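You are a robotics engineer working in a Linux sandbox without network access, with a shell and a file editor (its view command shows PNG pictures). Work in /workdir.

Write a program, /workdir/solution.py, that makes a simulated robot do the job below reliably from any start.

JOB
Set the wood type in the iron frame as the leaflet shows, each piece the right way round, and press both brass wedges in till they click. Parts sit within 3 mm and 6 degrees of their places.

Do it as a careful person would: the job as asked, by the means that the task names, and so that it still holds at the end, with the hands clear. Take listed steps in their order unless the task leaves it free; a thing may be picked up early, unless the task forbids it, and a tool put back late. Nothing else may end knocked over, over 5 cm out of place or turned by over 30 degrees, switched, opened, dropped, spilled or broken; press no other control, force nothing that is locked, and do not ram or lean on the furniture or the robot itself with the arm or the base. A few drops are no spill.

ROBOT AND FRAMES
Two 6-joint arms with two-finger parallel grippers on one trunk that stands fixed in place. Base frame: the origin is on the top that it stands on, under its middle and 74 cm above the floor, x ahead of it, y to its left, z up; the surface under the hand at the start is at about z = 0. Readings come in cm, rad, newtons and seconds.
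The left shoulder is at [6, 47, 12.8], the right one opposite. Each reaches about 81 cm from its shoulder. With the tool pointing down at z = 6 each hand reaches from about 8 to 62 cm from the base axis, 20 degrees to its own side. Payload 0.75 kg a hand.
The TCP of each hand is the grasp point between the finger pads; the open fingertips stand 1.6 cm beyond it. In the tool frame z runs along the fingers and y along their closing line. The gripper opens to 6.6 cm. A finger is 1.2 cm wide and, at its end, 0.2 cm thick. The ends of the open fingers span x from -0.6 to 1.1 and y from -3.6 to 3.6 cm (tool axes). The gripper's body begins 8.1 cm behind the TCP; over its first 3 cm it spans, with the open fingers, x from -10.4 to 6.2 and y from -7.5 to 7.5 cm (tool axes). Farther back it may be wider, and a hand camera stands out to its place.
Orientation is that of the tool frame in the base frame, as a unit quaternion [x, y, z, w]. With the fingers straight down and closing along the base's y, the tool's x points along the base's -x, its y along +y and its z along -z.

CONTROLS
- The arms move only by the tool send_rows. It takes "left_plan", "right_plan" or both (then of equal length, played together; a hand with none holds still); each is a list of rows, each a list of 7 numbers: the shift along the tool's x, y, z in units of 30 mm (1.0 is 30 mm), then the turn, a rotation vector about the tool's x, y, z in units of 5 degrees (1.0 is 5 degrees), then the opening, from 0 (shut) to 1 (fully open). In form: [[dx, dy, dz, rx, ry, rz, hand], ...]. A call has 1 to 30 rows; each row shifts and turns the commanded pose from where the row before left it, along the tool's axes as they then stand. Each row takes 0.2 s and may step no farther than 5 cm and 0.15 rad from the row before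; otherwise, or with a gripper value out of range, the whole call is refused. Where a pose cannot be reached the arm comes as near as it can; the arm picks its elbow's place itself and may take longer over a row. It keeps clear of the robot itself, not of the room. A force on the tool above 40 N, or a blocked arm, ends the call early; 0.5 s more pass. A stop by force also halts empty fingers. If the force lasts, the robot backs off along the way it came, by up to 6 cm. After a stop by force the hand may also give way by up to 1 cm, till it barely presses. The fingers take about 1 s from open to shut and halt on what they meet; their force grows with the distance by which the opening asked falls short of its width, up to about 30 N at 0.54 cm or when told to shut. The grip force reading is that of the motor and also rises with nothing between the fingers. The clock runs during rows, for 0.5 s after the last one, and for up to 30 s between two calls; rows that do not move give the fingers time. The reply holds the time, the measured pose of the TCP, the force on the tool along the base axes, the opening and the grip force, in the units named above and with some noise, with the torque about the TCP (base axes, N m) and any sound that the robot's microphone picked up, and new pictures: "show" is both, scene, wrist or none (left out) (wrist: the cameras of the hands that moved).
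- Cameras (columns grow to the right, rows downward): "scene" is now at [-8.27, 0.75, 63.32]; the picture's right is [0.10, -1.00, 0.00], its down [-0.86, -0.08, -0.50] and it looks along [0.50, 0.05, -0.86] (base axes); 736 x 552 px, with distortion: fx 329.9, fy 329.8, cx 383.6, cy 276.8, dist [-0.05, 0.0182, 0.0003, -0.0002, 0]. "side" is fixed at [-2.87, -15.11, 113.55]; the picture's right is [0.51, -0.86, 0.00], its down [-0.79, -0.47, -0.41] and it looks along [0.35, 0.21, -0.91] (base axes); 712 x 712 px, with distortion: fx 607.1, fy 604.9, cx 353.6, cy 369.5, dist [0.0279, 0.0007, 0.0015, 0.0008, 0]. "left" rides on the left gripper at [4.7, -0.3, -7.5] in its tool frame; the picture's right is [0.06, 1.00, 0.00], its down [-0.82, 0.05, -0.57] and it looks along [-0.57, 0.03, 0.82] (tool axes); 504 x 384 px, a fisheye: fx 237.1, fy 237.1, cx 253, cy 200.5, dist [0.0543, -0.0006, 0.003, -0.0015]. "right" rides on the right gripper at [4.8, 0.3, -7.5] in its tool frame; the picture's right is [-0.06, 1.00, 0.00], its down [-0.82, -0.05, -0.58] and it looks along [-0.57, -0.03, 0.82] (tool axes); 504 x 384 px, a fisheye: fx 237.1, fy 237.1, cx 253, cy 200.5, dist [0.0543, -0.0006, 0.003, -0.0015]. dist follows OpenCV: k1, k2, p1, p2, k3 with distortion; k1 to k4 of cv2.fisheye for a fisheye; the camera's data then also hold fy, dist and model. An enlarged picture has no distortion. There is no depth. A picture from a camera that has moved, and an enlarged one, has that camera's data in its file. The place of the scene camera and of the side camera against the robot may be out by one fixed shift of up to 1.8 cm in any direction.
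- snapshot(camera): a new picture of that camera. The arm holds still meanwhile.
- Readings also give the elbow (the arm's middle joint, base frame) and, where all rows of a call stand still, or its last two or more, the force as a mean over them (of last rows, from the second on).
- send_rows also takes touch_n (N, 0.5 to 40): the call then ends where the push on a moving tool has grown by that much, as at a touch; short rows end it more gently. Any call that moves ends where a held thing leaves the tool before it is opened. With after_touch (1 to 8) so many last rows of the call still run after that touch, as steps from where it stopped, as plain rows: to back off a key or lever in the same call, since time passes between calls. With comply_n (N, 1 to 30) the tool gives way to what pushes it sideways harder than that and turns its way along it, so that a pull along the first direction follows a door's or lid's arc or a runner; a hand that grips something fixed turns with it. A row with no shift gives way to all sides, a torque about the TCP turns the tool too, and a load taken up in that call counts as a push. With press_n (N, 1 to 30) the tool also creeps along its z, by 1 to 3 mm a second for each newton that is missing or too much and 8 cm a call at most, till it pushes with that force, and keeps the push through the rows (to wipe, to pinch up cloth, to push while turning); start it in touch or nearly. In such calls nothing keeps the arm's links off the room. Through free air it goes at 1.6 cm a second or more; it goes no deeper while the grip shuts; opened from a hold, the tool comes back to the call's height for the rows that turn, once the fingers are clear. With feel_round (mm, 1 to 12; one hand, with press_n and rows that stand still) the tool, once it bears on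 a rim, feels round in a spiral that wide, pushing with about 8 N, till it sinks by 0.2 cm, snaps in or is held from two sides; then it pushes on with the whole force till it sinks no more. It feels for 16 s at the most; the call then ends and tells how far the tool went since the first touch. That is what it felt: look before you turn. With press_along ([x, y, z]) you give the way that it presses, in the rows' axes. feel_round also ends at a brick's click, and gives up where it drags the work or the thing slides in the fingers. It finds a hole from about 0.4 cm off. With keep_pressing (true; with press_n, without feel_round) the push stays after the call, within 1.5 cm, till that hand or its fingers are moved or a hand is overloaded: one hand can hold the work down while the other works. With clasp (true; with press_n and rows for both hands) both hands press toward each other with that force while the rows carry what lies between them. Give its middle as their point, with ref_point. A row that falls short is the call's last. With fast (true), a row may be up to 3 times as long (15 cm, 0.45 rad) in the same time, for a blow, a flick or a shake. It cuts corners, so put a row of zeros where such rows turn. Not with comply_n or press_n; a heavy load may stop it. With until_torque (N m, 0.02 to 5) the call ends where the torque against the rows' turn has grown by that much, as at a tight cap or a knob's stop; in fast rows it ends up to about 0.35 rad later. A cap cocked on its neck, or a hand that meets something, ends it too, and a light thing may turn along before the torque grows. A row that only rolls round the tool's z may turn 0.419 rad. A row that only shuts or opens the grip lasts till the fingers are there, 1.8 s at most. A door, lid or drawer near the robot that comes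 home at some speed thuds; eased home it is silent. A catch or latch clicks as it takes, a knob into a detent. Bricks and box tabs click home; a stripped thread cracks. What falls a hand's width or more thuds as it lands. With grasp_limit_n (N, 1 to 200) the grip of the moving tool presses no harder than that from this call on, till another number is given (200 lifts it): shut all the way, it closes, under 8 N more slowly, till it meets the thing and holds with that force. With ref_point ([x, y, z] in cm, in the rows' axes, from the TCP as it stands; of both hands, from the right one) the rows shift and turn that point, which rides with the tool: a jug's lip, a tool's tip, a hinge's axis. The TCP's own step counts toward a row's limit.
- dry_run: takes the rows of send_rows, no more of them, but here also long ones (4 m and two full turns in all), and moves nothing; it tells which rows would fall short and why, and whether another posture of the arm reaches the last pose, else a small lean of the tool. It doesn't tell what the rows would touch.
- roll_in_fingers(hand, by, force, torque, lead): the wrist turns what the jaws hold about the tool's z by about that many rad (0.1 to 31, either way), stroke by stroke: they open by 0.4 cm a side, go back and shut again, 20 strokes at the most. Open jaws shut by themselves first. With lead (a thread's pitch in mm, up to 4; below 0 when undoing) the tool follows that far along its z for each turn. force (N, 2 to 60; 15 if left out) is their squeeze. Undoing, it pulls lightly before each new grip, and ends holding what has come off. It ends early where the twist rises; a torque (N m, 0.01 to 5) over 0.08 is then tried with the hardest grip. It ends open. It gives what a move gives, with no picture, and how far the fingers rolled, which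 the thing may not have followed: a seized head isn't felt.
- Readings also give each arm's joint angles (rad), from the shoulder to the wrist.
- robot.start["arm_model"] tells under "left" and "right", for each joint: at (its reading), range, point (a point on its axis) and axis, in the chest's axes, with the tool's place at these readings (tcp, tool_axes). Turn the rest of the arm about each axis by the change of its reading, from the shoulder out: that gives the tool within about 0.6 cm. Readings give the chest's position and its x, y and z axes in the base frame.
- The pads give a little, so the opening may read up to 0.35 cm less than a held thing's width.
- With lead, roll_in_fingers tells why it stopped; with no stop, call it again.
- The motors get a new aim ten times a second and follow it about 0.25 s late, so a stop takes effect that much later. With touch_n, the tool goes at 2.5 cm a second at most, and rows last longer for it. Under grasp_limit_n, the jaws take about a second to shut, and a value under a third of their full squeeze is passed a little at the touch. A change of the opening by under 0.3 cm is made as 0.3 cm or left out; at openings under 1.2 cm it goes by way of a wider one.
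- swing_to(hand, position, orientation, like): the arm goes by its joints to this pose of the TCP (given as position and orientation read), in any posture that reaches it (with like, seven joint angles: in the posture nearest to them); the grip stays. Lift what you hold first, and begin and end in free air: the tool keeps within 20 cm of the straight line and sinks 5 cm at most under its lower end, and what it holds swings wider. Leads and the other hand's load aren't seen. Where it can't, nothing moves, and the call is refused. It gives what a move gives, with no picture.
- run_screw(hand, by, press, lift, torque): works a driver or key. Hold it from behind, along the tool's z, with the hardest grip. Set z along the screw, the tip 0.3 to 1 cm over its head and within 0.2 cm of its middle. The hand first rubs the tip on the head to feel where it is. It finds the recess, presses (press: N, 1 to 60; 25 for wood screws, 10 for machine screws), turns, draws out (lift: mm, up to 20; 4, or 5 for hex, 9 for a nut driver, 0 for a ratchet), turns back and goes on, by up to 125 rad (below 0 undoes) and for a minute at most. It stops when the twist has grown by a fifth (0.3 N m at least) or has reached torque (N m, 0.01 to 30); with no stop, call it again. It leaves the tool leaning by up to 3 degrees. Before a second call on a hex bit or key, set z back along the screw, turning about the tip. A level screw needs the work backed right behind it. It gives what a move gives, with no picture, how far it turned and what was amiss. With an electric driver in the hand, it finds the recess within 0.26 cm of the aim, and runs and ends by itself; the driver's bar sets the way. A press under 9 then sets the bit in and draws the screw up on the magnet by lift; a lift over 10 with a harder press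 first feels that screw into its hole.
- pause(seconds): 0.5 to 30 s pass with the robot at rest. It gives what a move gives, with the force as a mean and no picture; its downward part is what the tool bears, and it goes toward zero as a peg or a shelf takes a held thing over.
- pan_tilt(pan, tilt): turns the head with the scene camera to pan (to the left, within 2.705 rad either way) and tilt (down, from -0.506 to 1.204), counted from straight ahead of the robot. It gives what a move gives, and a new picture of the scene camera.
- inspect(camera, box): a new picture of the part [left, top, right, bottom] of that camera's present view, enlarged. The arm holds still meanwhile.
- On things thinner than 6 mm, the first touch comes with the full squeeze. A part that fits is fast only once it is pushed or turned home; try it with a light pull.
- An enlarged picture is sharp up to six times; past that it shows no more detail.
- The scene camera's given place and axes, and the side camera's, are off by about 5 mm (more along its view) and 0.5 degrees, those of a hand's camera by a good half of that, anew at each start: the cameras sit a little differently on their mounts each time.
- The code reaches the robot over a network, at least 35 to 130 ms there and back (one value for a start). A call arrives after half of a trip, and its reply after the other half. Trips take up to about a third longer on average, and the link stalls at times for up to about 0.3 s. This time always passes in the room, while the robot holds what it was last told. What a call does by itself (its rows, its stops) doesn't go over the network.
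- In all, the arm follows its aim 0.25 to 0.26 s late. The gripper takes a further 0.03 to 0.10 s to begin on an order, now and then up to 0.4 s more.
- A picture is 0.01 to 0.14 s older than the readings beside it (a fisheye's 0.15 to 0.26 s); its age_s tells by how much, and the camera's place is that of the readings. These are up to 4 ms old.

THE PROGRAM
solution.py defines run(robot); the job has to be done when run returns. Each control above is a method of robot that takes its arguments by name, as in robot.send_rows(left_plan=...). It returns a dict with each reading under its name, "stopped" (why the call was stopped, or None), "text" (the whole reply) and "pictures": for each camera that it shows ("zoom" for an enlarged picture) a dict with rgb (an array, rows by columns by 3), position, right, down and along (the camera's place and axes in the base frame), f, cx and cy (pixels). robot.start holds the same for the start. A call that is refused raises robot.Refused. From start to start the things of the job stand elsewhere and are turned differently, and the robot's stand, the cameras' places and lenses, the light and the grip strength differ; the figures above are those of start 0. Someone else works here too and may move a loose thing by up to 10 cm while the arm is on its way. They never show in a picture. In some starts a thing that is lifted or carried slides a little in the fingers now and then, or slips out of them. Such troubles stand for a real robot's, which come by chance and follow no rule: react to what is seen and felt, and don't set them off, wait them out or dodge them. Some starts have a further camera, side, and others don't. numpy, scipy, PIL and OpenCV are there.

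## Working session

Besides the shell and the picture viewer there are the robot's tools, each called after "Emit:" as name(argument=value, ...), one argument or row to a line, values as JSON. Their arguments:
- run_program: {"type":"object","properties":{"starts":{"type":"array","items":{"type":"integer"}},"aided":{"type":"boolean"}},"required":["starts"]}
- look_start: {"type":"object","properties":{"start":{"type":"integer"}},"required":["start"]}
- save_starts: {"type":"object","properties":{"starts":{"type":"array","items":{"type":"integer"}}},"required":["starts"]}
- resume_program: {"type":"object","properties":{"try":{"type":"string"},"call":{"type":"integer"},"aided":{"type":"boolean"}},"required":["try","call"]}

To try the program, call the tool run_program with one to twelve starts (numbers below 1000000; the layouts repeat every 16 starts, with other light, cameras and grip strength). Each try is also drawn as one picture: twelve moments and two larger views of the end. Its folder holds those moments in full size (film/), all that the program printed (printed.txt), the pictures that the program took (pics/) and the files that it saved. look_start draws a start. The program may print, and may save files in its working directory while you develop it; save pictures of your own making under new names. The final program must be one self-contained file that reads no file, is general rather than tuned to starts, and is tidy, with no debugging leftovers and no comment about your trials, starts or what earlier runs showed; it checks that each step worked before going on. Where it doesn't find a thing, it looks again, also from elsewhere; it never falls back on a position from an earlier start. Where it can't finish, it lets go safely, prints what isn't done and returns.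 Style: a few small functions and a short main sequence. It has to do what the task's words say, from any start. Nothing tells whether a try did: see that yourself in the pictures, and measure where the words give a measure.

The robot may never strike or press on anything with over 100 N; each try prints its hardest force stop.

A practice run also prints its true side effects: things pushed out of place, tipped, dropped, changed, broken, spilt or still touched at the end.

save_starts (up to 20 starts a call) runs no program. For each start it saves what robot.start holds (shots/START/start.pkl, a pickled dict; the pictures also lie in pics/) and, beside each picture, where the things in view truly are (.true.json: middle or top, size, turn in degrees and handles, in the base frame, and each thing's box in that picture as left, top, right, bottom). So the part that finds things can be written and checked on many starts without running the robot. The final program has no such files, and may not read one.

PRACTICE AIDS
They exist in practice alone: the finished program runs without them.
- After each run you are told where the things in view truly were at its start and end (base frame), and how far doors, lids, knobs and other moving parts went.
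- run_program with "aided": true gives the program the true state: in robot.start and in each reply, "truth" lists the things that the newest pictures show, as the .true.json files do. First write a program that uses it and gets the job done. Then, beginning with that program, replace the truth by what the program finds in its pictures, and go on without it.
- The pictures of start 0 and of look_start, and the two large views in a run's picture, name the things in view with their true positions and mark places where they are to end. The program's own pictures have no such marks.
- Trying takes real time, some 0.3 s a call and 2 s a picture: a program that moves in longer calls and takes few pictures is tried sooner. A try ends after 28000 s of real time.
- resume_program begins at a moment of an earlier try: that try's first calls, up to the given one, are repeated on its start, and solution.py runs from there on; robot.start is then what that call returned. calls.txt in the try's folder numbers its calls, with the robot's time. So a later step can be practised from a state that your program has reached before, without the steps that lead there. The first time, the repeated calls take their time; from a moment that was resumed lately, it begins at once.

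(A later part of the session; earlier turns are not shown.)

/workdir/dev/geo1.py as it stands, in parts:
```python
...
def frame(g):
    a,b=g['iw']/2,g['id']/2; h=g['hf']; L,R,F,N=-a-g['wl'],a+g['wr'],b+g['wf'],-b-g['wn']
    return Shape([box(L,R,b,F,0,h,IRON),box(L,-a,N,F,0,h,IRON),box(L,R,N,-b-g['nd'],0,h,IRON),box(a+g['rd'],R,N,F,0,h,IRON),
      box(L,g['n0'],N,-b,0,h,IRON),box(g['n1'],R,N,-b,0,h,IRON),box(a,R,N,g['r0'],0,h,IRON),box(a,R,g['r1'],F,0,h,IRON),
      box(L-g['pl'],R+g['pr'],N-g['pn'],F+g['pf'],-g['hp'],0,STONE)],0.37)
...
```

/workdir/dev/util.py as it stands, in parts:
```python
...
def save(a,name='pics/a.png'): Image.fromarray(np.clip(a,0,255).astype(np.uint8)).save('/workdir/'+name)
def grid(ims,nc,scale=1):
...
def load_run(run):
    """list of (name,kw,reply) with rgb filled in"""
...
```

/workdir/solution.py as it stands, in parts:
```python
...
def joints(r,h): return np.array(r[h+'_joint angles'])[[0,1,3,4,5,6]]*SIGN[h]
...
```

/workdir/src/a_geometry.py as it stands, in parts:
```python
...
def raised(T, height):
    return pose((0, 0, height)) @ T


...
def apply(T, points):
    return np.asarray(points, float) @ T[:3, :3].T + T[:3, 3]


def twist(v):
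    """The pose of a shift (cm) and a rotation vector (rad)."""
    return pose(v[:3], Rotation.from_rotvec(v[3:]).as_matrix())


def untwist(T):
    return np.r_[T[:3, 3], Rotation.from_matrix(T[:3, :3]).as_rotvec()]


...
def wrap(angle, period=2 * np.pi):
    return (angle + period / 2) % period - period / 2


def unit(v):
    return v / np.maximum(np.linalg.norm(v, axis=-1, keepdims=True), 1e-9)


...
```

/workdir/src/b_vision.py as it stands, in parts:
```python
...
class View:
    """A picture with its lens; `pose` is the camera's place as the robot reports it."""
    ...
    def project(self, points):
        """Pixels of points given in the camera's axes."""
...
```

```bash
cd /workdir; cat > src/d_arm.py <<'EOF'
# ---------------------------------------------------------------- one arm

UPPER_ARM, FOREARM, HAND, BEND = math.hypot(5.955, 30), 30.0, 19.97, math.atan2(5.955, 30)
LOWEST = np.array([-2.0, -1.7, 0.45, -2.0, 0.3, -2.95])
HIGHEST = np.array([2.0, 1.15, 2.9, 2.0, 2.12, 2.95])
SLACK = np.array([3.5, 1.5, 2.5, 3, 3, 4]) / 1000  # a joint sticks, and is left alone, within this of its aim
ERROR_SPREAD = np.r_[[0.05] * 6, [1.0] * 3, [0.015] * 3, [0.1] * 3, [0.004] * 3]
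DOWN = np.diag([-1.0, 1, -1])


class Trouble(Exception):
    """A step did not work out; it may be tried again."""


class Arm:
    """An arm with soft joints. Poses are those of the hand's axes, as they truly stand in the room.

    `errors` holds the joints' offsets, the base's shift and the hand's, as learnt from views of the frame."""

    def __init__(self, robot, side):
        self.robot, self.side = robot, side
        self.shoulder = np.array([6, 47 if side == 'left' else -47, 12.8])
        self.errors, self.sightings, self.bias = np.zeros(18), [], np.zeros((6, 2))
        self.take(robot.start)
        self.given_mount = inv(self.read_pose) @ View(robot.start['pictures'][side]).pose
        self.mount = inv(TIP) @ self.given_mount
        self.opening, self.held, self.hold, self.parked = FULL_WIDTH, None, None, False
        self.command, self.aim, self.way, self.driven = None, self.joints, np.ones(6), np.zeros(6, bool)

    def take(self, reply):
        turn = Rotation.from_quat(reply[self.side + '_orientation']).as_matrix()
        self.read_pose = pose(reply[self.side + '_position'], turn)
        self.joints = self.solve(self.read_pose)
        self.width, self.force = reply[self.side + '_width'], np.array(reply[self.side + '_force'])
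        return reply

    def tool(self, q):
        """The TCP's pose as the motors would read it."""
        waist = rot('z', q[0])
        forearm = waist @ rot('y', q[1] + q[2])
        turn = forearm @ rot('z', q[3]) @ rot('y', q[4]) @ rot('z', q[5])
        return pose(self.elbow(q) + FOREARM * forearm[:, 2] + HAND * turn[:, 2], turn)

    def elbow(self, q):
        out, up = math.sin(q[1] + BEND), math.cos(q[1] + BEND)
        return self.shoulder + UPPER_ARM * np.array([out * math.cos(q[0]), out * math.sin(q[0]), up])

    def solve(self, T):
        """The joints, elbow up, that `tool` turns into T; stretched out where T is too far."""
        x, y, z = T[:3, 3] - HAND * T[:3, 2] - self.shoulder
        cosine = (x * x + y * y + z * z - UPPER_ARM ** 2 - FOREARM ** 2) / (2 * UPPER_ARM * FOREARM)
        bend = math.acos(min(1, max(-1, cosine)))
        lift = math.atan2(math.hypot(x, y), z) - math.atan2(FOREARM * math.sin(bend), UPPER_ARM + FOREARM * cosine)
        M = (rot('z', math.atan2(y, x)) @ rot('y', lift + bend)).T @ T[:3, :3]
        return np.array([math.atan2(y, x), lift - BEND, bend + BEND, math.atan2(M[1, 2], M[0, 2]),
                         math.acos(min(1, max(-1, M[2, 2]))), math.atan2(M[2, 1], -M[2, 0])])

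    def set_errors(self, errors):
        self.errors, self.base, self.tip = errors, twist(errors[6:12]), TIP @ twist(errors[12:])

    def hand(self, q):
        return self.base @ self.tool(q + self.errors[:6]) @ self.tip

    def joints_for(self, T):
        return self.solve(inv(self.base) @ T @ inv(self.tip)) - self.errors[:6]

    def reaches(self, q):
        return bool(((q > LOWEST) & (q < HIGHEST)).all())

    @property
    def pose(self):
        return self.hand(self.joints)

    def line(self, start, end, step):
        """Joints along a straight, eased move, at most `step` cm apart."""
        A, B = self.tool(start), self.tool(end)
        turned = np.abs(end - start)
        length = max(np.linalg.norm(B[:3, 3] - A[:3, 3]) / step, (turned[0] + turned[3:].sum()) / min(0.09, step / 15))
        path = []
        for t in (1 - np.cos(np.linspace(0, np.pi, 2 + int(1.6 * length))[1:])) / 2:
            T = A + (B - A) * t
            T[:3, 2] = unit(T[:3, 2])
            path.append(np.r_[self.solve(T)[:5], start[5] + (end[5] - start[5]) * t])
        return path

    def lag(self, q):
        """How far each joint rests from its command after moving the way it last did."""
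        forearm = math.sin(q[1] + q[2])
        load = (UPPER_ARM * math.sin(q[1] + BEND) + 18 * forearm) / 40
        sag = np.array([0, 2 + 17 * load, 10 * forearm, 0, 0, 0])
        friction = np.array([2.8, 3.5 + 12 * abs(load), 2 + 7.5 * abs(forearm), 3.7, 3.7, 3.7])
        return (sag - self.way * friction) / 1000 + self.bias[range(6), (self.way > 0).astype(int)]

    def steer(self, path):
        """Commands that make the joints follow a path; the wrist makes up for large joints that stay stuck."""
        stuck = (np.abs(np.array(path) - self.joints).max(0) < SLACK) & (np.arange(6) < 3)
        commands, command, at = [], self.command, self.joints
        self.driven = np.zeros(6, bool)
        for q in path:
            wanted, q = self.tool(q)[:3, 3], np.where(stuck, self.joints, q)
            got = self.tool(q)[:3, 3]
            J = np.column_stack([self.tool(q + d)[:3, 3] - got for d in 1e-4 * np.eye(6)[3:5]]) / 1e-4
            q[3:5] += np.linalg.solve(J.T @ J + 10 * np.eye(2), J.T @ (wanted - got))
            moves = (np.abs(q - at) > SLACK) | (self.driven & ((q - at) * self.way > 0))
            self.way, at = np.where(moves, np.sign(q - at), self.way), np.where(moves, q, at)
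            self.driven |= moves
            command = np.where(self.driven, at - self.lag(at), command)
            commands.append(command)
        self.expected = at
        return commands

    def follow(self, path, **options):
        """Send the rows for a path of joints, and return the last reply."""
        if self.command is None:
            self.anchor()
        commands = self.steer(path)
        poses = [self.tool(q) for q in [self.command] + commands]
        units = np.r_[[3.0] * 3, [np.radians(5)] * 3]
        rows = [[*(untwist(inv(A) @ B) / units), self.opening / FULL_WIDTH] for A, B in zip(poses, poses[1:])]
        self.command, self.aim, self.parked = commands[-1], path[-1], False
        for first in range(0, len(rows), 30):
            reply = self.send(rows[first:first + 30], **options)
        return reply

    def send(self, rows, **options):
        reply = self.take(self.robot.send_rows(**{self.side + '_plan': rows}, show='none', **options))
        if reply['stopped']:
            self.command, self.aim = None, self.joints
            raise Trouble(f"the {self.side} arm was stopped: {reply['stopped']}")
        return reply

    def anchor(self):
        """Rows count from the commanded pose, so give the arm a command that is known."""
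        self.command = self.joints - self.lag(self.joints)
        T = self.tool(self.command)
        self.take(self.robot.swing_to(hand=self.side, position=list(T[:3, 3]),
                                      orientation=list(Rotation.from_matrix(T[:3, :3]).as_quat())))

    def glide(self, *poses, step=0.6, **options):
        """Go straight through poses, whatever is touched on the way."""
        path = [self.aim]
        for q in map(self.joints_for, poses):
            q[5] = path[-1][5] + wrap(q[5] - path[-1][5])
            path += self.line(path[-1], q, step)
        return self.follow(path[1:], **options)

    def settle(self, tolerance=0.09):
        """In free air, correct till the hand is where it was sent."""
        for _ in range(4):
            missed = np.where(self.driven, self.joints - self.expected, 0)
            side = range(6), (self.way > 0).astype(int)
            self.bias[side] = np.clip(self.bias[side] + 0.6 * missed, -0.008, 0.008)
            self.driven[:] = False
            trace('settle', self.side, self.miss(), missed * 1000)  #D
            if np.abs(self.miss()).max() < tolerance:
                break
            self.follow([self.aim])

    def miss(self):
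        """How far the fingertips are from where they were sent."""
        return self.pose[:3, 3] - self.hand(self.aim)[:3, 3]

    def set_fingers(self, opening):
        self.opening = float(np.clip(opening, 0, FULL_WIDTH))
        return self.send([[0] * 6 + [self.opening / FULL_WIDTH]] * 3)

    def look(self, box=None):
        """A view from the hand, and the joints from which it was taken."""
        reply = self.robot.inspect(camera=self.side, box=box) if box else self.robot.snapshot(camera=self.side)
        view = View(reply['pictures']['zoom' if box else self.side])
        return view, self.solve(view.pose @ inv(self.given_mount))

    def learn(self, joints, fit, frame):
        """Add a sighting of the frame, and fit `errors` to all sightings."""
        X = inv(fit.pose) @ inv(self.mount)
        lever = np.kron(np.eye(2), X[:3, :3])
        lever[:3, 3:] = np.cross(X[:3, 3], X[:3, :3].T).T
        spread = np.linalg.inv(0.1 * fit.information + 1e-3 * np.eye(6))
        spread += lever @ np.diag([0.05] * 3 + [0.003] * 3) ** 2 @ lever.T
        self.sightings.append((joints, inv(fit.pose) @ inv(self.mount), np.linalg.inv(np.linalg.cholesky(spread))))

        def misfit(errors):
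            self.set_errors(errors)
            return np.concatenate([weights @ untwist(seen @ inv(self.hand(q)) @ frame)
                                   for q, seen, weights in self.sightings] + [errors / ERROR_SPREAD])

        self.set_errors(least_squares(misfit, self.errors, loss='soft_l1', f_scale=2, x_scale=ERROR_SPREAD, max_nfev=8).x)
EOF
sed -i 's/        self.errors, self.sightings, self.bias = np.zeros(18), \[\], np.zeros((6, 2))/        self.sightings, self.bias = [], np.zeros((6, 2))\n        self.set_errors(np.zeros(18))/' src/d_arm.py
cat > dev/build.py <<'EOF'
import sys,glob,re
tail=sys.argv[1] if len(sys.argv)>1 else 'dev'
parts=[open(f).read().rstrip()+'\n' for f in sorted(glob.glob('/workdir/src/*.py'))]
s='\n\n'.join(parts)
if tail=='final':
    s=''.join(l for l in s.splitlines(True) if not l.rstrip().endswith('#D'))
else:
    s+='\n\n'+open('/workdir/dev/tail_base.py').read()
    if tail!='dev': s+='\n\n'+open(f'/workdir/dev/tail_{tail}.py').read()
open('/workdir/solution.py','w').write(s)
compile(s,'solution.py','exec'); print('built',len(s.splitlines()),'lines')
EOF
cat > dev/tail_base.py <<'EOF'
import pickle, traceback, time
_state={'t':0,'n':0,'truth':None}
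def _fmt(a):
    if isinstance(a,np.ndarray): return np.array2string(a,precision=2,suppress_small=True,max_line_width=200,separator=' ').replace('\n','')
    if isinstance(a,(float,np.floating)): return '%.2f'%a
    return str(a)
def trace(*a): print('[%d %.0f]'%(_state['n'],_state['t']),*map(_fmt,a))
class Log:
    def __init__(s,robot):
        s.r=robot; s.log=[]; s.start=robot.start; s.Refused=robot.Refused; s.add('start',{},robot.start)
    def add(s,name,kw,r):
        d={k:v for k,v in r.items() if k!='pictures'}
        d['pictures']={c:{k:v for k,v in p.items() if k!='rgb'} for c,p in r.get('pictures',{}).items()}
        s.log.append((name,kw,d)); _state['t']=r.get('t',_state['t']); _state['n']=len(s.log)-1
        if r.get('truth'): _state['truth']=r['truth']
        for k in r:
            if 'sound' in k and r[k]: trace('SOUND',r[k])
    def __getattr__(s,name):
        def f(**kw):
            r=getattr(s.r,name)(**kw); s.add(name,kw,r); return r
        return f
_main=globals().get('run')
_keep={}
def keep(name,*a): _keep.setdefault(name,[]).append((_state['n'],)+a)
def run(robot):
    L=Log(robot); t0=time.process_time()
    try: _main(L)
    except Exception: traceback.print_exc(file=__import__('sys').stdout)
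    finally:
        pickle.dump(L.log,open('log.pkl','wb')); pickle.dump(_keep,open('keep.pkl','wb')); trace('cpu',time.process_time()-t0)
EOF
cat > dev/tail_p1.py <<'EOF'
def _main(robot):
    arms=[Arm(robot,s) for s in ('left','right')]
    for a in arms:
        q=a.joints_for(pose((27,a.shoulder[1],32),DOWN))
        up=a.joints_for(raised(a.pose,max(0,30-a.pose[2,3])))
        a.follow(a.line(a.aim,up,3)+a.line(up,q,3)); trace(a.side,a.miss())
    for pan in (0.6,-0.6,0):
        r=robot.pan_tilt(pan=pan,tilt=1.0)
    v=View(r['pictures']['scene'])
    if robot.start.get('truth'):
        T=[t for t in r['truth'] if 'wedge' in t['name']]+[t for t in r['truth'] if 'block' in t['name']][::2]+[t for t in r['truth'] if 'stri' in t['name']]
        for t in T:
            c=v.project(apply(inv(v.pose),t['centre'])); h=np.array([92,69])
            c=np.clip(c,h,v.size-h)
            robot.inspect(camera='scene',box=[int(x) for x in np.r_[c-h,c+h]])
EOF
cat > dev/lib.py <<'EOF'
import glob,os
for _f in sorted(glob.glob('/workdir/src/*.py')): exec(compile(open(_f).read(),_f,'exec'))
from util import *
np.set_printoptions(linewidth=200,suppress=True,precision=2)
def trace(*a): print(*a)
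def keep(*a): pass
def draw(view,edges,img=None,found=None,scale=1):
    img=cv2.resize(view.rgb,None,fx=scale,fy=scale,interpolation=cv2.INTER_CUBIC) if img is None else img
    for i,p in enumerate(edges.pixels):
        c=(255,0,255) if edges.creases[i] else (0,255,0)
        q=((p+.5)*scale-.5)
        cv2.circle(img,tuple((q*16).astype(int)),12,c,-1,cv2.LINE_AA,4)
    return img
EOF
python dev/build.py p1
```

```text
built 660 lines
```

Emit:
run_program(
  starts=[1,2,3,4,5,6,7,8],
  aided=true,
)

```text
start 1: the program ran to its end; ended at 24 s after 15 calls; force stops 0; side effects: none; picture: runs/007_start1/film.png
truly, at the start (base frame, cm): star type block middle [9.0, 0.5, 1.2], turned 55.0 degrees; letter s type block middle [26.4, 29.6, 1.2], turned -109.0 degrees; letter k type block middle [29.0, 13.5, 1.2], turned -26.0 degrees; letter n type block middle [20.8, 20.5, 1.2], turned -155.0 degrees; letter a type block middle [42.4, 18.4, 1.2], turned 113.0 degrees; letter h type block middle [39.5, 12.1, 1.2], turned -68.0 degrees; letter t type block middle [34.4, 24.2, 1.2], turned -18.0 degrees; heart type block middle [31.0, 35.6, 1.2], turned -136.0 degrees; diamond border strip middle [9.9, -24.7, 1.2], turned 160.0 degrees; spacing stick middle [34.9, -39.8, 0.7], turned 2.0 degrees; spacing stick middle [34.1, -47.1, 0.7], turned 162.0 degrees; long brass wedge middle [26.7, -63.0, 0.9], turned -98.0 degrees; short brass wedge middle [28.9, -56.1, 0.9], turned -171.0 degrees; type layout card middle [56.8, 18.1, 10.7], turned -93.0 degrees; leaflet middle [58.8, -30.1, 13.3], turned -95.0 degrees
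truly, at the end (base frame, cm): star type block middle [9.0, 0.5, 1.2], turned 55.0 degrees; letter s type block middle [26.4, 29.6, 1.2], turned -109.0 degrees; letter k type block middle [29.0, 13.5, 1.2], turned -26.0 degrees; letter n type block middle [20.8, 20.5, 1.2], turned -155.0 degrees; letter a type block middle [42.4, 18.4, 1.2], turned 113.0 degrees; letter h type block middle [39.5, 12.1, 1.2], turned -68.0 degrees; letter t type block middle [34.4, 24.2, 1.2], turned -18.0 degrees; heart type block middle [31.0, 35.6, 1.2], turned -136.0 degrees; diamond border strip middle [9.9, -24.7, 1.2], turned 160.0 degrees; spacing stick middle [34.9, -39.8, 0.7], turned 2.0 degrees; spacing stick middle [34.1, -47.1, 0.7], turned 162.0 degrees; long brass wedge middle [26.7, -63.0, 0.9], turned -98.0 degrees; short brass wedge middle [28.9, -56.1, 0.9], turned -171.0 degrees; leaflet middle [58.8, -30.1, 13.3], turned -95.0 degrees
[3 11] left [-0.11  0.12 -0.16]
[5 18] right [-0.13  0.08 -0.08]
[15 23] cpu 0.18

start 2: the program ran to its end; ended at 27 s after 16 calls; force stops 0; side effects: none; picture: runs/007_start2/film.png
truly, at the start (base frame, cm): star type block middle [39.9, 39.8, 1.2], turned 36.0 degrees; letter s type block middle [49.3, 7.9, 1.2], turned 156.0 degrees; letter k type block middle [23.7, 17.9, 1.2], turned 110.0 degrees; letter n type block middle [38.0, 33.4, 1.2], turned 74.0 degrees; letter a type block middle [38.0, 14.7, 1.2], turned 63.0 degrees; letter h type block middle [30.6, 30.0, 1.2], turned 25.0 degrees; letter t type block middle [18.9, 6.6, 1.2], turned 52.0 degrees; heart type block middle [16.2, 29.6, 1.2], turned -144.0 degrees; diamond border strip middle [41.1, -27.1, 1.2], turned -179.0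 degrees; spacing stick middle [19.5, -11.5, 0.7], turned -103.0 degrees; spacing stick middle [24.8, -37.3, 0.7], turned 7.0 degrees; long brass wedge middle [40.1, -50.4, 0.9], turned 49.0 degrees; short brass wedge middle [46.2, -51.2, 0.9], turned 40.0 degrees; type layout card middle [65.0, 20.2, 10.7], turned -100.0 degrees; leaflet middle [64.6, -29.4, 13.3], turned -94.0 degrees
truly, at the end (base frame, cm): star type block middle [39.9, 39.8, 1.2], turned 36.0 degrees; letter s type block middle [49.3, 7.9, 1.2], turned 156.0 degrees; letter k type block middle [23.7, 17.9, 1.2], turned 110.0 degrees; letter n type block middle [38.0, 33.4, 1.2], turned 74.0 degrees; letter a type block middle [38.0, 14.7, 1.2], turned 63.0 degrees; letter h type block middle [30.6, 30.0, 1.2], turned 25.0 degrees; letter t type block middle [18.9, 6.6, 1.2], turned 52.0 degrees; heart type block middle [16.2, 29.6, 1.2], turned -144.0 degrees; diamond border strip middle [41.1, -27.1, 1.2], turned -179.0 degrees; spacing stick middle [19.5, -11.5, 0.7], turned -103.0 degrees; spacing stick middle [24.8, -37.3, 0.7], turned 7.0 degrees; long brass wedge middle [40.1, -50.4, 0.9], turned 49.0 degrees; short brass wedge middle [46.2, -51.2, 0.9], turned 40.0 degrees
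[3 9] left [-0.03  0.1  -0.07]
[6 21] right [-0.18 -0.1  -0.08]
[16 26] cpu 0.18

start 3: the program ran to its end; ended at 26 s after 16 calls; force stops 0; side effects: none; picture: runs/007_start3/film.png
truly, at the start (base frame, cm): star type block middle [18.3, 33.9, 1.2], turned -60.0 degrees; letter s type block middle [37.1, 22.2, 1.2], turned 88.0 degrees; letter k type block middle [38.6, 33.8, 1.2], turned -112.0 degrees; letter n type block middle [25.9, 31.5, 1.2], turned 153.0 degrees; letter a type block middle [38.3, 14.6, 1.2], turned -6.0 degrees; letter h type block middle [32.2, 27.7, 1.2], turned -152.0 degrees; letter t type block middle [39.3, -4.3, 1.2], turned -25.0 degrees; heart type block middle [27.4, 20.2, 1.2], turned 8.0 degrees; diamond border strip middle [10.7, 1.0, 1.2], turned -91.0 degrees; spacing stick middle [5.8, -23.5, 0.7], turned -159.0 degrees; spacing stick middle [29.0, -52.0, 0.7], turned 21.0 degrees; long brass wedge middle [29.6, -40.8, 0.9], turned 40.0 degrees; short brass wedge middle [29.4, -27.7, 0.9], turned 124.0 degrees; type layout card middle [55.3, 19.9, 10.7], turned -100.0 degrees; leaflet middle [54.3, -24.2, 13.3], turned -93.0 degrees
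truly, at the end (base frame, cm): star type block middle [18.3, 33.9, 1.2], turned -60.0 degrees; letter s type block middle [37.1, 22.2, 1.2], turned 88.0 degrees; letter k type block middle [38.6, 33.8, 1.2], turned -112.0 degrees; letter n type block middle [25.9, 31.5, 1.2], turned 153.0 degrees; letter a type block middle [38.3, 14.6, 1.2], turned -6.0 degrees; letter h type block middle [32.2, 27.7, 1.2], turned -152.0 degrees; letter t type block middle [39.3, -4.3, 1.2], turned -25.0 degrees; heart type block middle [27.4, 20.2, 1.2], turned 8.0 degrees; diamond border strip middle [10.7, 1.0, 1.2], turned -91.0 degrees; spacing stick middle [5.8, -23.5, 0.7], turned -159.0 degrees; spacing stick middle [29.0, -52.0, 0.7], turned 21.0 degrees; long brass wedge middle [29.6, -40.8, 0.9], turned 40.0 degrees; short brass wedge middle [29.4, -27.7, 0.9], turned 124.0 degrees; ink pad middle [51.5, -56.0, 0.8], turned -82.0 degrees; leaflet middle [54.3, -24.2, 13.3], turned -93.0 degrees
[3 10] left [-0.08 -0.02  0.01]
[6 21] right [-0.16 -0.09 -0.09]
[16 26] cpu 0.18

start 4: the program ran to its end; ended at 25 s after 16 calls; force stops 0; side effects: none; picture: runs/007_start4/film.png
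truly, at the start (base frame, cm): star type block middle [20.7, 37.8, 1.2], turned 144.0 degrees; letter s type block middle [45.2, 23.6, 1.2], turned -132.0 degrees; letter k type block middle [26.6, 23.6, 1.2], turned -10.0 degrees; letter n type block middle [10.7, 21.5, 1.2], turned 168.0 degrees; letter a type block middle [39.3, 43.0, 1.2], turned -23.0 degrees; letter h type block middle [36.1, 23.8, 1.2], turned -9.0 degrees; letter t type block middle [12.3, 12.9, 1.2], turned -129.0 degrees; heart type block middle [30.4, 33.1, 1.2], turned -19.0 degrees; diamond border strip middle [24.2, -21.2, 1.2], turned 4.0 degrees; spacing stick middle [30.8, -25.9, 0.7], turned 2.0 degrees; spacing stick middle [14.7, -1.7, 0.7], turned 96.0 degrees; long brass wedge middle [27.8, -42.2, 0.9], turned -55.0 degrees; short brass wedge middle [37.6, -33.5, 0.9], turned 64.0 degrees; type layout card middle [60.4, 24.5, 10.7], turned -81.0 degrees; leaflet middle [57.4, -19.4, 13.3], turned -89.0 degrees
truly, at the end (base frame, cm): star type block middle [20.7, 37.8, 1.2], turned 144.0 degrees; letter s type block middle [45.2, 23.6, 1.2], turned -132.0 degrees; letter k type block middle [26.6, 23.6, 1.2], turned -10.0 degrees; letter n type block middle [10.7, 21.5, 1.2], turned 168.0 degrees; letter a type block middle [39.3, 43.0, 1.2], turned -23.0 degrees; letter h type block middle [36.1, 23.8, 1.2], turned -9.0 degrees; letter t type block middle [12.3, 12.9, 1.2], turned -129.0 degrees; heart type block middle [30.4, 33.1, 1.2], turned -19.0 degrees; diamond border strip middle [24.2, -21.2, 1.2], turned 4.0 degrees; spacing stick middle [30.8, -25.9, 0.7], turned 2.0 degrees; spacing stick middle [14.7, -1.7, 0.7], turned 96.0 degrees; long brass wedge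 middle [27.8, -42.2, 0.9], turned -55.0 degrees; short brass wedge middle [37.6, -33.5, 0.9], turned 64.0 degrees; ink pad middle [56.5, -56.0, 0.8], turned -82.0 degrees
[3 9] left [-0.02 -0.09  0.04]
[6 19] right [-0.05 -0.09  0.03]
[16 24] cpu 0.17

start 5: the program ran to its end; ended at 26 s after 16 calls; force stops 0; side effects: none; picture: runs/007_start5/film.png
truly, at the start (base frame, cm): star type block middle [30.4, 51.4, 1.2], turned 11.0 degrees; letter s type block middle [42.5, 21.4, 1.2], turned 95.0 degrees; letter k type block middle [11.1, -4.9, 1.2], turned 170.0 degrees; letter n type block middle [46.9, 47.4, 1.2], turned 147.0 degrees; letter a type block middle [35.9, 46.1, 1.2], turned -174.0 degrees; letter h type block middle [24.7, 28.0, 1.2], turned 139.0 degrees; letter t type block middle [29.9, 35.7, 1.2], turned 12.0 degrees; heart type block middle [11.5, 12.6, 1.2], turned 73.0 degrees; diamond border strip middle [32.2, -18.4, 1.2], turned 174.0 degrees; spacing stick middle [21.5, -24.0, 0.7], turned 174.0 degrees; spacing stick middle [26.9, -36.1, 0.7], turned 2.0 degrees; long brass wedge middle [10.2, -30.6, 0.9], turned 83.0 degrees; short brass wedge middle [42.0, -49.1, 0.9], turned 38.0 degrees; leaflet middle [58.7, -19.4, 13.3], turned -85.0 degrees; type layout card middle [58.1, 22.6, 10.7], turned -84.0 degrees
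truly, at the end (base frame, cm): star type block middle [30.4, 51.4, 1.2], turned 11.0 degrees; letter s type block middle [42.5, 21.4, 1.2], turned 95.0 degrees; letter k type block middle [11.1, -4.9, 1.2], turned 170.0 degrees; letter n type block middle [46.9, 47.4, 1.2], turned 147.0 degrees; letter a type block middle [35.9, 46.1, 1.2], turned -174.0 degrees; letter h type block middle [24.7, 28.0, 1.2], turned 139.0 degrees; letter t type block middle [29.9, 35.7, 1.2], turned 12.0 degrees; heart type block middle [11.5, 12.6, 1.2], turned 73.0 degrees; diamond border strip middle [32.2, -18.4, 1.2], turned 174.0 degrees; spacing stick middle [21.5, -24.0, 0.7], turned 174.0 degrees; spacing stick middle [26.9, -36.1, 0.7], turned 2.0 degrees; long brass wedge middle [10.2, -30.6, 0.9], turned 83.0 degrees; short brass wedge middle [42.0, -49.1, 0.9], turned 38.0 degrees; ink pad middle [56.5, -56.0, 0.8], turned -82.0 degrees
[3 9] left [-0.06 -0.12  0.09]
[6 20] right [-0.06  0.07 -0.08]
[16 25] cpu 0.19

start 6: the program ran to its end; ended at 24 s after 16 calls; force stops 0; side effects: none; picture: runs/007_start6/film.png
truly, at the start (base frame, cm): star type block middle [22.8, 20.4, 1.2], turned 3.0 degrees; letter s type block middle [38.4, 39.7, 1.2], turned -99.0 degrees; letter k type block middle [31.9, 49.5, 1.2], turned -15.0 degrees; letter n type block middle [27.1, 35.9, 1.2], turned 74.0 degrees; letter a type block middle [47.8, 21.7, 1.2], turned 113.0 degrees; letter h type block middle [10.5, 3.6, 1.2], turned -81.0 degrees; letter t type block middle [29.4, 24.4, 1.2], turned -47.0 degrees; heart type block middle [43.2, 8.6, 1.2], turned 148.0 degrees; diamond border strip middle [27.4, -21.7, 1.2], turned 5.0 degrees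; spacing stick middle [32.3, -27.0, 0.7], turned -5.0 degrees; spacing stick middle [34.0, -51.0, 0.7], turned -11.0 degrees; long brass wedge middle [23.1, -34.0, 0.9], turned 112.0 degrees; short brass wedge middle [34.6, -40.4, 0.9], turned -153.0 degrees; type layout card middle [62.2, 19.2, 10.7], turned -86.0 degrees; leaflet middle [58.6, -25.7, 13.3], turned -83.0 degrees
truly, at the end (base frame, cm): star type block middle [22.8, 20.4, 1.2], turned 3.0 degrees; letter s type block middle [38.4, 39.7, 1.2], turned -99.0 degrees; letter k type block middle [31.9, 49.5, 1.2], turned -15.0 degrees; letter n type block middle [27.1, 35.9, 1.2], turned 74.0 degrees; letter a type block middle [47.8, 21.7, 1.2], turned 113.0 degrees; letter h type block middle [10.5, 3.6, 1.2], turned -81.0 degrees; letter t type block middle [29.4, 24.4, 1.2], turned -47.0 degrees; heart type block middle [43.2, 8.6, 1.2], turned 148.0 degrees; diamond border strip middle [27.4, -21.7, 1.2], turned 5.0 degrees; spacing stick middle [32.3, -27.0, 0.7], turned -5.0 degrees; spacing stick middle [34.0, -51.0, 0.7], turned -11.0 degrees; long brass wedge middle [23.1, -34.0, 0.9], turned 112.0 degrees; short brass wedge middle [34.6, -40.4, 0.9], turned -153.0 degrees; ink pad middle [56.5, -56.0, 0.8], turned -82.0 degrees
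[3 8] left [-0.01 -0.07  0.03]
[6 19] right [-0.02 -0.1   0.  ]
[16 24] cpu 0.17

start 7: the program ran to its end; ended at 23 s after 15 calls; force stops 0; side effects: none; picture: runs/007_start7/film.png
truly, at the start (base frame, cm): star type block middle [45.9, 22.9, 1.2], turned -166.0 degrees; letter s type block middle [29.6, 51.0, 1.2], turned -19.0 degrees; letter k type block middle [18.9, 33.2, 1.2], turned -153.0 degrees; letter n type block middle [22.1, 24.7, 1.2], turned 104.0 degrees; letter a type block middle [46.4, 50.5, 1.2], turned -133.0 degrees; letter h type block middle [32.6, 32.5, 1.2], turned -113.0 degrees; letter t type block middle [37.8, 38.6, 1.2], turned 27.0 degrees; heart type block middle [39.7, 57.7, 1.2], turned 154.0 degrees; diamond border strip middle [41.9, -21.3, 1.2], turned 119.0 degrees; spacing stick middle [14.1, -28.9, 0.7], turned -85.0 degrees; spacing stick middle [36.7, -43.2, 0.7], turned -151.0 degrees; long brass wedge middle [19.7, -12.0, 0.9], turned 48.0 degrees; short brass wedge middle [20.9, -20.6, 0.9], turned -176.0 degrees; type layout card middle [60.0, 23.8, 10.7], turned -82.0 degrees; leaflet middle [61.8, -19.1, 13.3], turned -88.0 degrees
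truly, at the end (base frame, cm): star type block middle [45.9, 22.9, 1.2], turned -166.0 degrees; letter s type block middle [29.6, 51.0, 1.2], turned -19.0 degrees; letter k type block middle [18.9, 33.2, 1.2], turned -153.0 degrees; letter n type block middle [22.1, 24.7, 1.2], turned 104.0 degrees; letter a type block middle [46.4, 50.5, 1.2], turned -133.0 degrees; letter h type block middle [32.6, 32.5, 1.2], turned -113.0 degrees; letter t type block middle [37.8, 38.6, 1.2], turned 27.0 degrees; heart type block middle [39.7, 57.7, 1.2], turned 154.0 degrees; diamond border strip middle [41.9, -21.3, 1.2], turned 119.0 degrees; spacing stick middle [14.1, -28.9, 0.7], turned -85.0 degrees; spacing stick middle [36.7, -43.2, 0.7], turned -151.0 degrees; long brass wedge middle [19.7, -12.0, 0.9], turned 48.0 degrees; short brass wedge middle [20.9, -20.6, 0.9], turned -176.0 degrees
[2 5] left [-0.03 -0.1   0.11]
[5 17] right [-0.04 -0.04  0.11]
[15 22] cpu 0.19

start 8: the program ran to its end; ended at 26 s after 16 calls; force stops 0; side effects: none; picture: runs/007_start8/film.png
truly, at the start (base frame, cm): star type block middle [14.6, -9.7, 1.2], turned -105.0 degrees; letter s type block middle [22.2, 30.8, 1.2], turned -51.0 degrees; letter k type block middle [23.2, 24.3, 1.2], turned -2.0 degrees; letter n type block middle [36.6, 44.0, 1.2], turned 98.0 degrees; letter a type block middle [28.8, 21.1, 1.2], turned -176.0 degrees; letter h type block middle [11.0, 32.9, 1.2], turned 69.0 degrees; letter t type block middle [51.5, 28.4, 1.2], turned 115.0 degrees; heart type block middle [43.5, 13.6, 1.2], turned 31.0 degrees; diamond border strip middle [18.8, -25.1, 1.2], turned -62.0 degrees; spacing stick middle [37.4, -28.1,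 0.7], turned -162.0 degrees; spacing stick middle [35.1, -51.3, 0.7], turned -118.0 degrees; long brass wedge middle [22.4, -39.9, 0.9], turned 44.0 degrees; short brass wedge middle [44.6, -42.7, 0.9], turned -78.0 degrees; type layout card middle [64.6, 20.4, 10.7], turned -88.0 degrees; leaflet middle [65.1, -24.9, 13.3], turned -93.0 degrees
truly, at the end (base frame, cm): star type block middle [14.6, -9.7, 1.2], turned -105.0 degrees; letter s type block middle [22.2, 30.8, 1.2], turned -51.0 degrees; letter k type block middle [23.2, 24.3, 1.2], turned -2.0 degrees; letter n type block middle [36.6, 44.0, 1.2], turned 98.0 degrees; letter a type block middle [28.8, 21.1, 1.2], turned -176.0 degrees; letter h type block middle [11.0, 32.9, 1.2], turned 69.0 degrees; letter t type block middle [51.5, 28.4, 1.2], turned 115.0 degrees; heart type block middle [43.5, 13.6, 1.2], turned 31.0 degrees; diamond border strip middle [18.8, -25.1, 1.2], turned -62.0 degrees; spacing stick middle [37.4, -28.1, 0.7], turned -162.0 degrees; spacing stick middle [35.1, -51.3, 0.7], turned -118.0 degrees; long brass wedge middle [22.4, -39.9, 0.9], turned 44.0 degrees; short brass wedge middle [44.6, -42.7, 0.9], turned -78.0 degrees
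[3 12] left [-0.04 -0.03 -0.02]
[6 21] right [-0.17  0.24 -0.03]
[16 26] cpu 0.18
```

```bash
cd /workdir; python - <<'EOF'
p='dev/tail_base.py'; s=open(p).read()
s=s.replace("def trace(*a): print('[%d %.0f]'%(_state['n'],_state['t']),*map(_fmt,a))","_out=open('trace.txt','w')\ndef trace(*a): print('[%d %.0f]'%(_state['n'],_state['t']),*map(_fmt,a),file=_out,flush=True)")
open(p,'w').write(s)
EOF
python dev/build.py p1; cd dev; python - <<'EOF'
from util import *
ims=[]
for s in (1,3,5,7):
    L=load_run(f'/workdir/runs/007_start{s}')
    ims+=[cv2.resize(d['pictures']['scene']['rgb'],(600,450),interpolation=cv2.INTER_AREA) for n,kw,d in L if n=='pan_tilt']
save(grid(ims,3))
EOF
```

```text
built 661 lines
```

Emit:
run_program(
  starts=[9,10,11,12,13,14,15],
  aided=true,
)

```text
start 9: the program ran to its end; ended at 24 s after 15 calls; force stops 0; side effects: none; picture: runs/008_start9/film.png
truly, at the start (base frame, cm): star type block middle [46.3, 6.0, 1.2], turned 133.0 degrees; letter s type block middle [23.8, 6.8, 1.2], turned -91.0 degrees; letter k type block middle [47.2, 15.9, 1.2], turned -57.0 degrees; letter n type block middle [16.4, 31.7, 1.2], turned -45.0 degrees; letter a type block middle [33.6, 7.5, 1.2], turned -10.0 degrees; letter h type block middle [17.5, 0.9, 1.2], turned -30.0 degrees; letter t type block middle [21.7, 22.7, 1.2], turned -76.0 degrees; heart type block middle [33.8, 29.0, 1.2], turned 129.0 degrees; diamond border strip middle [39.5, -42.8, 1.2], turned -95.0 degrees; spacing stick middle [30.5, -63.3, 0.7], turned -2.0 degrees; spacing stick middle [18.4, -33.5, 0.7], turned -29.0 degrees; long brass wedge middle [46.0, -37.6, 0.9], turned 108.0 degrees; short brass wedge middle [44.8, -54.0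, 0.9], turned -54.0 degrees; type layout card middle [65.7, 7.7, 10.7], turned -96.0 degrees; leaflet middle [61.2, -35.6, 13.3], turned -95.0 degrees
truly, at the end (base frame, cm): star type block middle [46.3, 6.0, 1.2], turned 133.0 degrees; letter s type block middle [23.8, 6.8, 1.2], turned -91.0 degrees; letter k type block middle [47.2, 15.9, 1.2], turned -57.0 degrees; letter n type block middle [16.4, 31.7, 1.2], turned -45.0 degrees; letter a type block middle [33.6, 7.5, 1.2], turned -10.0 degrees; letter h type block middle [17.5, 0.9, 1.2], turned -30.0 degrees; letter t type block middle [21.7, 22.7, 1.2], turned -76.0 degrees; heart type block middle [33.8, 29.0, 1.2], turned 129.0 degrees; diamond border strip middle [39.5, -42.8, 1.2], turned -95.0 degrees; spacing stick middle [30.5, -63.3, 0.7], turned -2.0 degrees; spacing stick middle [18.4, -33.5, 0.7], turned -29.0 degrees; long brass wedge middle [46.0, -37.6, 0.9], turned 108.0 degrees; short brass wedge middle [44.8, -54.0, 0.9], turned -54.0 degrees; leaflet middle [61.2, -35.6, 13.3], turned -95.0 degrees

start 10: the program ran to its end; ended at 23 s after 15 calls; force stops 0; side effects: none; picture: runs/008_start10/film.png
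truly, at the start (base frame, cm): star type block middle [40.7, 50.3, 1.2], turned -178.0 degrees; letter s type block middle [25.0, 36.6, 1.2], turned -73.0 degrees; letter k type block middle [46.2, 25.1, 1.2], turned -132.0 degrees; letter n type block middle [30.8, 55.0, 1.2], turned -113.0 degrees; letter a type block middle [12.0, 32.2, 1.2], turned 89.0 degrees; letter h type block middle [14.0, 8.0, 1.2], turned 54.0 degrees; letter t type block middle [27.4, 28.4, 1.2], turned -122.0 degrees; heart type block middle [41.6, 36.5, 1.2], turned 33.0 degrees; diamond border strip middle [27.5, -13.1, 1.2], turned -6.0 degrees; spacing stick middle [38.9, -21.7, 0.7], turned 171.0 degrees; spacing stick middle [26.3, -30.3, 0.7], turned 11.0 degrees; long brass wedge middle [28.2, -38.9, 0.9], turned -132.0 degrees; short brass wedge middle [46.4, -38.0, 0.9], turned 108.0 degrees; type layout card middle [65.6, 30.0, 10.7], turned -93.0 degrees; leaflet middle [64.0, -14.2, 13.3], turned -93.0 degrees
truly, at the end (base frame, cm): star type block middle [40.7, 50.3, 1.2], turned -178.0 degrees; letter s type block middle [25.0, 36.6, 1.2], turned -73.0 degrees; letter k type block middle [46.2, 25.1, 1.2], turned -132.0 degrees; letter n type block middle [30.8, 55.0, 1.2], turned -113.0 degrees; letter a type block middle [12.0, 32.2, 1.2], turned 89.0 degrees; letter h type block middle [14.0, 8.0, 1.2], turned 54.0 degrees; letter t type block middle [27.4, 28.4, 1.2], turned -122.0 degrees; heart type block middle [41.6, 36.5, 1.2], turned 33.0 degrees; diamond border strip middle [27.5, -13.1, 1.2], turned -6.0 degrees; spacing stick middle [38.9, -21.7, 0.7], turned 171.0 degrees; spacing stick middle [26.3, -30.3, 0.7], turned 11.0 degrees; long brass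 wedge middle [28.2, -38.9, 0.9], turned -132.0 degrees; short brass wedge middle [46.4, -38.0, 0.9], turned 108.0 degrees

start 11: the program ran to its end; ended at 26 s after 16 calls; force stops 0; side effects: none; picture: runs/008_start11/film.png
truly, at the start (base frame, cm): star type block middle [47.2, 8.6, 1.2], turned 170.0 degrees; letter s type block middle [27.1, 21.9, 1.2], turned 16.0 degrees; letter k type block middle [14.8, -4.6, 1.2], turned 5.0 degrees; letter n type block middle [14.1, 25.0, 1.2], turned -110.0 degrees; letter a type block middle [24.2, 32.8, 1.2], turned -70.0 degrees; letter h type block middle [45.6, 0.4, 1.2], turned -12.0 degrees; letter t type block middle [40.1, 18.7, 1.2], turned 27.0 degrees; heart type block middle [45.5, 23.9, 1.2], turned 88.0 degrees; diamond border strip middle [40.6, -18.8, 1.2], turned 45.0 degrees; spacing stick middle [9.8, -17.8, 0.7], turned 142.0 degrees; spacing stick middle [34.3, -51.0, 0.7], turned 2.0 degrees; long brass wedge middle [24.2, -39.5, 0.9], turned -94.0 degrees; short brass wedge middle [40.5, -33.7, 0.9], turned 109.0 degrees; leaflet middle [60.5, -20.8, 13.3], turned -91.0 degrees; type layout card middle [61.4, 20.9, 10.7], turned -85.0 degrees
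truly, at the end (base frame, cm): star type block middle [47.2, 8.6, 1.2], turned 170.0 degrees; letter s type block middle [27.1, 21.9, 1.2], turned 16.0 degrees; letter k type block middle [14.8, -4.6, 1.2], turned 5.0 degrees; letter n type block middle [14.1, 25.0, 1.2], turned -110.0 degrees; letter a type block middle [24.2, 32.8, 1.2], turned -70.0 degrees; letter h type block middle [45.6, 0.4, 1.2], turned -12.0 degrees; letter t type block middle [40.1, 18.7, 1.2], turned 27.0 degrees; heart type block middle [45.5, 23.9, 1.2], turned 88.0 degrees; diamond border strip middle [40.6, -18.8, 1.2], turned 45.0 degrees; spacing stick middle [9.8, -17.8, 0.7], turned 142.0 degrees; spacing stick middle [34.3, -51.0, 0.7], turned 2.0 degrees; long brass wedge middle [24.2, -39.5, 0.9], turned -94.0 degrees; short brass wedge middle [40.5, -33.7, 0.9], turned 109.0 degrees; ink pad middle [56.5, -56.0, 0.8], turned -82.0 degrees

start 12: the program ran to its end; ended at 25 s after 16 calls; force stops 0; side effects: none; picture: runs/008_start12/film.png
truly, at the start (base frame, cm): star type block middle [27.9, 49.1, 1.2], turned 172.0 degrees; letter s type block middle [42.8, 14.3, 1.2], turned 163.0 degrees; letter k type block middle [44.1, -1.0, 1.2], turned -146.0 degrees; letter n type block middle [15.2, 27.1, 1.2], turned -4.0 degrees; letter a type block middle [36.1, 19.9, 1.2], turned -88.0 degrees; letter h type block middle [40.4, 37.2, 1.2], turned -163.0 degrees; letter t type block middle [18.1, 10.6, 1.2], turned -86.0 degrees; heart type block middle [24.5, 39.3, 1.2], turned -11.0 degrees; diamond border strip middle [30.6, -36.1, 1.2], turned 171.0 degrees; spacing stick middle [21.8, -24.8, 0.7], turned 0.0 degrees; spacing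 stick middle [23.7, -29.5, 0.7], turned 179.0 degrees; long brass wedge middle [24.1, -44.9, 0.9], turned 93.0 degrees; short brass wedge middle [30.9, -44.1, 0.9], turned 30.0 degrees; type layout card middle [57.0, 26.0, 10.7], turned -99.0 degrees; leaflet middle [60.4, -20.0, 13.3], turned -87.0 degrees
truly, at the end (base frame, cm): star type block middle [27.9, 49.1, 1.2], turned 172.0 degrees; letter s type block middle [42.8, 14.3, 1.2], turned 163.0 degrees; letter k type block middle [44.1, -1.0, 1.2], turned -146.0 degrees; letter n type block middle [15.2, 27.1, 1.2], turned -4.0 degrees; letter a type block middle [36.1, 19.9, 1.2], turned -88.0 degrees; letter h type block middle [40.4, 37.2, 1.2], turned -163.0 degrees; letter t type block middle [18.1, 10.6, 1.2], turned -86.0 degrees; heart type block middle [24.5, 39.3, 1.2], turned -11.0 degrees; diamond border strip middle [30.6, -36.1, 1.2], turned 171.0 degrees; spacing stick middle [21.8, -24.8, 0.7], turned 0.0 degrees; spacing stick middle [23.7, -29.5, 0.7], turned 179.0 degrees; long brass wedge middle [24.1, -44.9, 0.9], turned 93.0 degrees; short brass wedge middle [30.9, -44.1, 0.9], turned 30.0 degrees; ink pad middle [56.5, -56.0, 0.8], turned -82.0 degrees; type layout card middle [57.0, 26.0, 10.7], turned -99.0 degrees

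start 13: the program ran to its end; ended at 26 s after 16 calls; force stops 0; side effects: none; picture: runs/008_start13/film.png
truly, at the start (base frame, cm): star type block middle [18.0, 12.2, 1.2], turned 102.0 degrees; letter s type block middle [13.2, 30.3, 1.2], turned 135.0 degrees; letter k type block middle [43.8, -11.0, 1.2], turned -11.0 degrees; letter n type block middle [33.7, 18.9, 1.2], turned -18.0 degrees; letter a type block middle [40.2, 48.0, 1.2], turned 140.0 degrees; letter h type block middle [16.8, -9.2, 1.2], turned 154.0 degrees; letter t type block middle [23.3, 23.3, 1.2], turned 147.0 degrees; heart type block middle [43.4, -1.0, 1.2], turned 10.0 degrees; diamond border strip middle [34.8, -20.5, 1.2], turned 4.0 degrees; spacing stick middle [28.2, -27.4, 0.7], turned -14.0 degrees; spacing stick middle [35.2, -41.8, 0.7], turned -15.0 degrees; long brass wedge middle [10.9, -32.6, 0.9], turned -18.0 degrees; short brass wedge middle [31.4, -34.9, 0.9], turned 106.0 degrees; leaflet middle [58.3, -19.8, 13.3], turned -89.0 degrees; type layout card middle [57.5, 26.1, 10.7], turned -85.0 degrees
truly, at the end (base frame, cm): star type block middle [18.0, 12.2, 1.2], turned 102.0 degrees; letter s type block middle [13.2, 30.3, 1.2], turned 135.0 degrees; letter k type block middle [43.8, -11.0, 1.2], turned -11.0 degrees; letter n type block middle [33.7, 18.9, 1.2], turned -18.0 degrees; letter a type block middle [40.2, 48.0, 1.2], turned 140.0 degrees; letter h type block middle [16.8, -9.2, 1.2], turned 154.0 degrees; letter t type block middle [23.3, 23.3, 1.2], turned 147.0 degrees; heart type block middle [43.4, -1.0, 1.2], turned 10.0 degrees; diamond border strip middle [34.8, -20.5, 1.2], turned 4.0 degrees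; spacing stick middle [28.2, -27.4, 0.7], turned -14.0 degrees; spacing stick middle [35.2, -41.8, 0.7], turned -15.0 degrees; long brass wedge middle [10.9, -32.6, 0.9], turned -18.0 degrees; short brass wedge middle [31.4, -34.9, 0.9], turned 106.0 degrees; ink pad middle [56.5, -56.0, 0.8], turned -82.0 degrees

start 14: the program ran to its end; ended at 25 s after 15 calls; force stops 0; side effects: none; picture: runs/008_start14/film.png
truly, at the start (base frame, cm): star type block middle [31.7, 10.8, 1.2], turned -139.0 degrees; letter s type block middle [26.5, 19.4, 1.2], turned -134.0 degrees; letter k type block middle [15.6, 0.5, 1.2], turned 17.0 degrees; letter n type block middle [36.5, 21.1, 1.2], turned 164.0 degrees; letter a type block middle [32.6, 35.6, 1.2], turned 47.0 degrees; letter h type block middle [45.5, -0.5, 1.2], turned 149.0 degrees; letter t type block middle [19.7, 28.8, 1.2], turned 151.0 degrees; heart type block middle [15.6, 35.7, 1.2], turned -132.0 degrees; diamond border strip middle [13.3, -26.1, 1.2], turned 3.0 degrees; spacing stick middle [28.5, -34.0, 0.7], turned 2.0 degrees; spacing stick middle [38.4, -54.8, 0.7], turned 104.0 degrees; long brass wedge middle [19.3, -41.9, 0.9], turned 119.0 degrees; short brass wedge middle [29.7, -52.2, 0.9], turned 15.0 degrees; leaflet middle [56.6, -28.7, 13.3], turned -89.0 degrees; type layout card middle [60.5, 13.3, 10.7], turned -87.0 degrees
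truly, at the end (base frame, cm): star type block middle [31.7, 10.8, 1.2], turned -139.0 degrees; letter s type block middle [26.5, 19.4, 1.2], turned -134.0 degrees; letter k type block middle [15.6, 0.5, 1.2], turned 17.0 degrees; letter n type block middle [36.5, 21.1, 1.2], turned 164.0 degrees; letter a type block middle [32.6, 35.6, 1.2], turned 47.0 degrees; letter h type block middle [45.5, -0.5, 1.2], turned 149.0 degrees; letter t type block middle [19.7, 28.8, 1.2], turned 151.0 degrees; heart type block middle [15.6, 35.7, 1.2], turned -132.0 degrees; diamond border strip middle [13.3, -26.1, 1.2], turned 3.0 degrees; spacing stick middle [28.5, -34.0, 0.7], turned 2.0 degrees; spacing stick middle [38.4, -54.8, 0.7], turned 104.0 degrees; long brass wedge middle [19.3, -41.9, 0.9], turned 119.0 degrees; short brass wedge middle [29.7, -52.2, 0.9], turned 15.0 degrees; leaflet middle [56.6, -28.7, 13.3], turned -89.0 degrees

start 15: the program ran to its end; ended at 26 s after 16 calls; force stops 0; side effects: none; picture: runs/008_start15/film.png
truly, at the start (base frame, cm): star type block middle [33.3, 44.3, 1.2], turned -105.0 degrees; letter s type block middle [30.7, 26.1, 1.2], turned 161.0 degrees; letter k type block middle [39.4, 23.9, 1.2], turned 143.0 degrees; letter n type block middle [37.8, 33.5, 1.2], turned 126.0 degrees; letter a type block middle [45.4, 14.6, 1.2], turned -94.0 degrees; letter h type block middle [46.7, -1.5, 1.2], turned -96.0 degrees; letter t type block middle [16.3, 34.4, 1.2], turned 135.0 degrees; heart type block middle [34.3, 14.5, 1.2], turned 122.0 degrees; diamond border strip middle [18.6, -27.9, 1.2], turned -76.0 degrees; spacing stick middle [40.5, -32.8, 0.7], turned -1.0 degrees;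 spacing stick middle [36.2, -41.5, 0.7], turned -3.0 degrees; long brass wedge middle [30.6, -54.2, 0.9], turned -14.0 degrees; short brass wedge middle [38.0, -47.0, 0.9], turned -56.0 degrees; leaflet middle [65.1, -23.4, 13.3], turned -89.0 degrees; type layout card middle [64.4, 21.7, 10.7], turned -85.0 degrees
truly, at the end (base frame, cm): star type block middle [33.3, 44.3, 1.2], turned -105.0 degrees; letter s type block middle [30.7, 26.1, 1.2], turned 161.0 degrees; letter k type block middle [39.4, 23.9, 1.2], turned 143.0 degrees; letter n type block middle [37.8, 33.5, 1.2], turned 126.0 degrees; letter a type block middle [45.4, 14.6, 1.2], turned -94.0 degrees; letter h type block middle [46.7, -1.5, 1.2], turned -96.0 degrees; letter t type block middle [16.3, 34.4, 1.2], turned 135.0 degrees; heart type block middle [34.3, 14.5, 1.2], turned 122.0 degrees; diamond border strip middle [18.6, -27.9, 1.2], turned -76.0 degrees; spacing stick middle [40.5, -32.8, 0.7], turned -1.0 degrees; spacing stick middle [36.2, -41.5, 0.7], turned -3.0 degrees; long brass wedge middle [30.6, -54.2, 0.9], turned -14.0 degrees; short brass wedge middle [38.0, -47.0, 0.9], turned -56.0 degrees
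```

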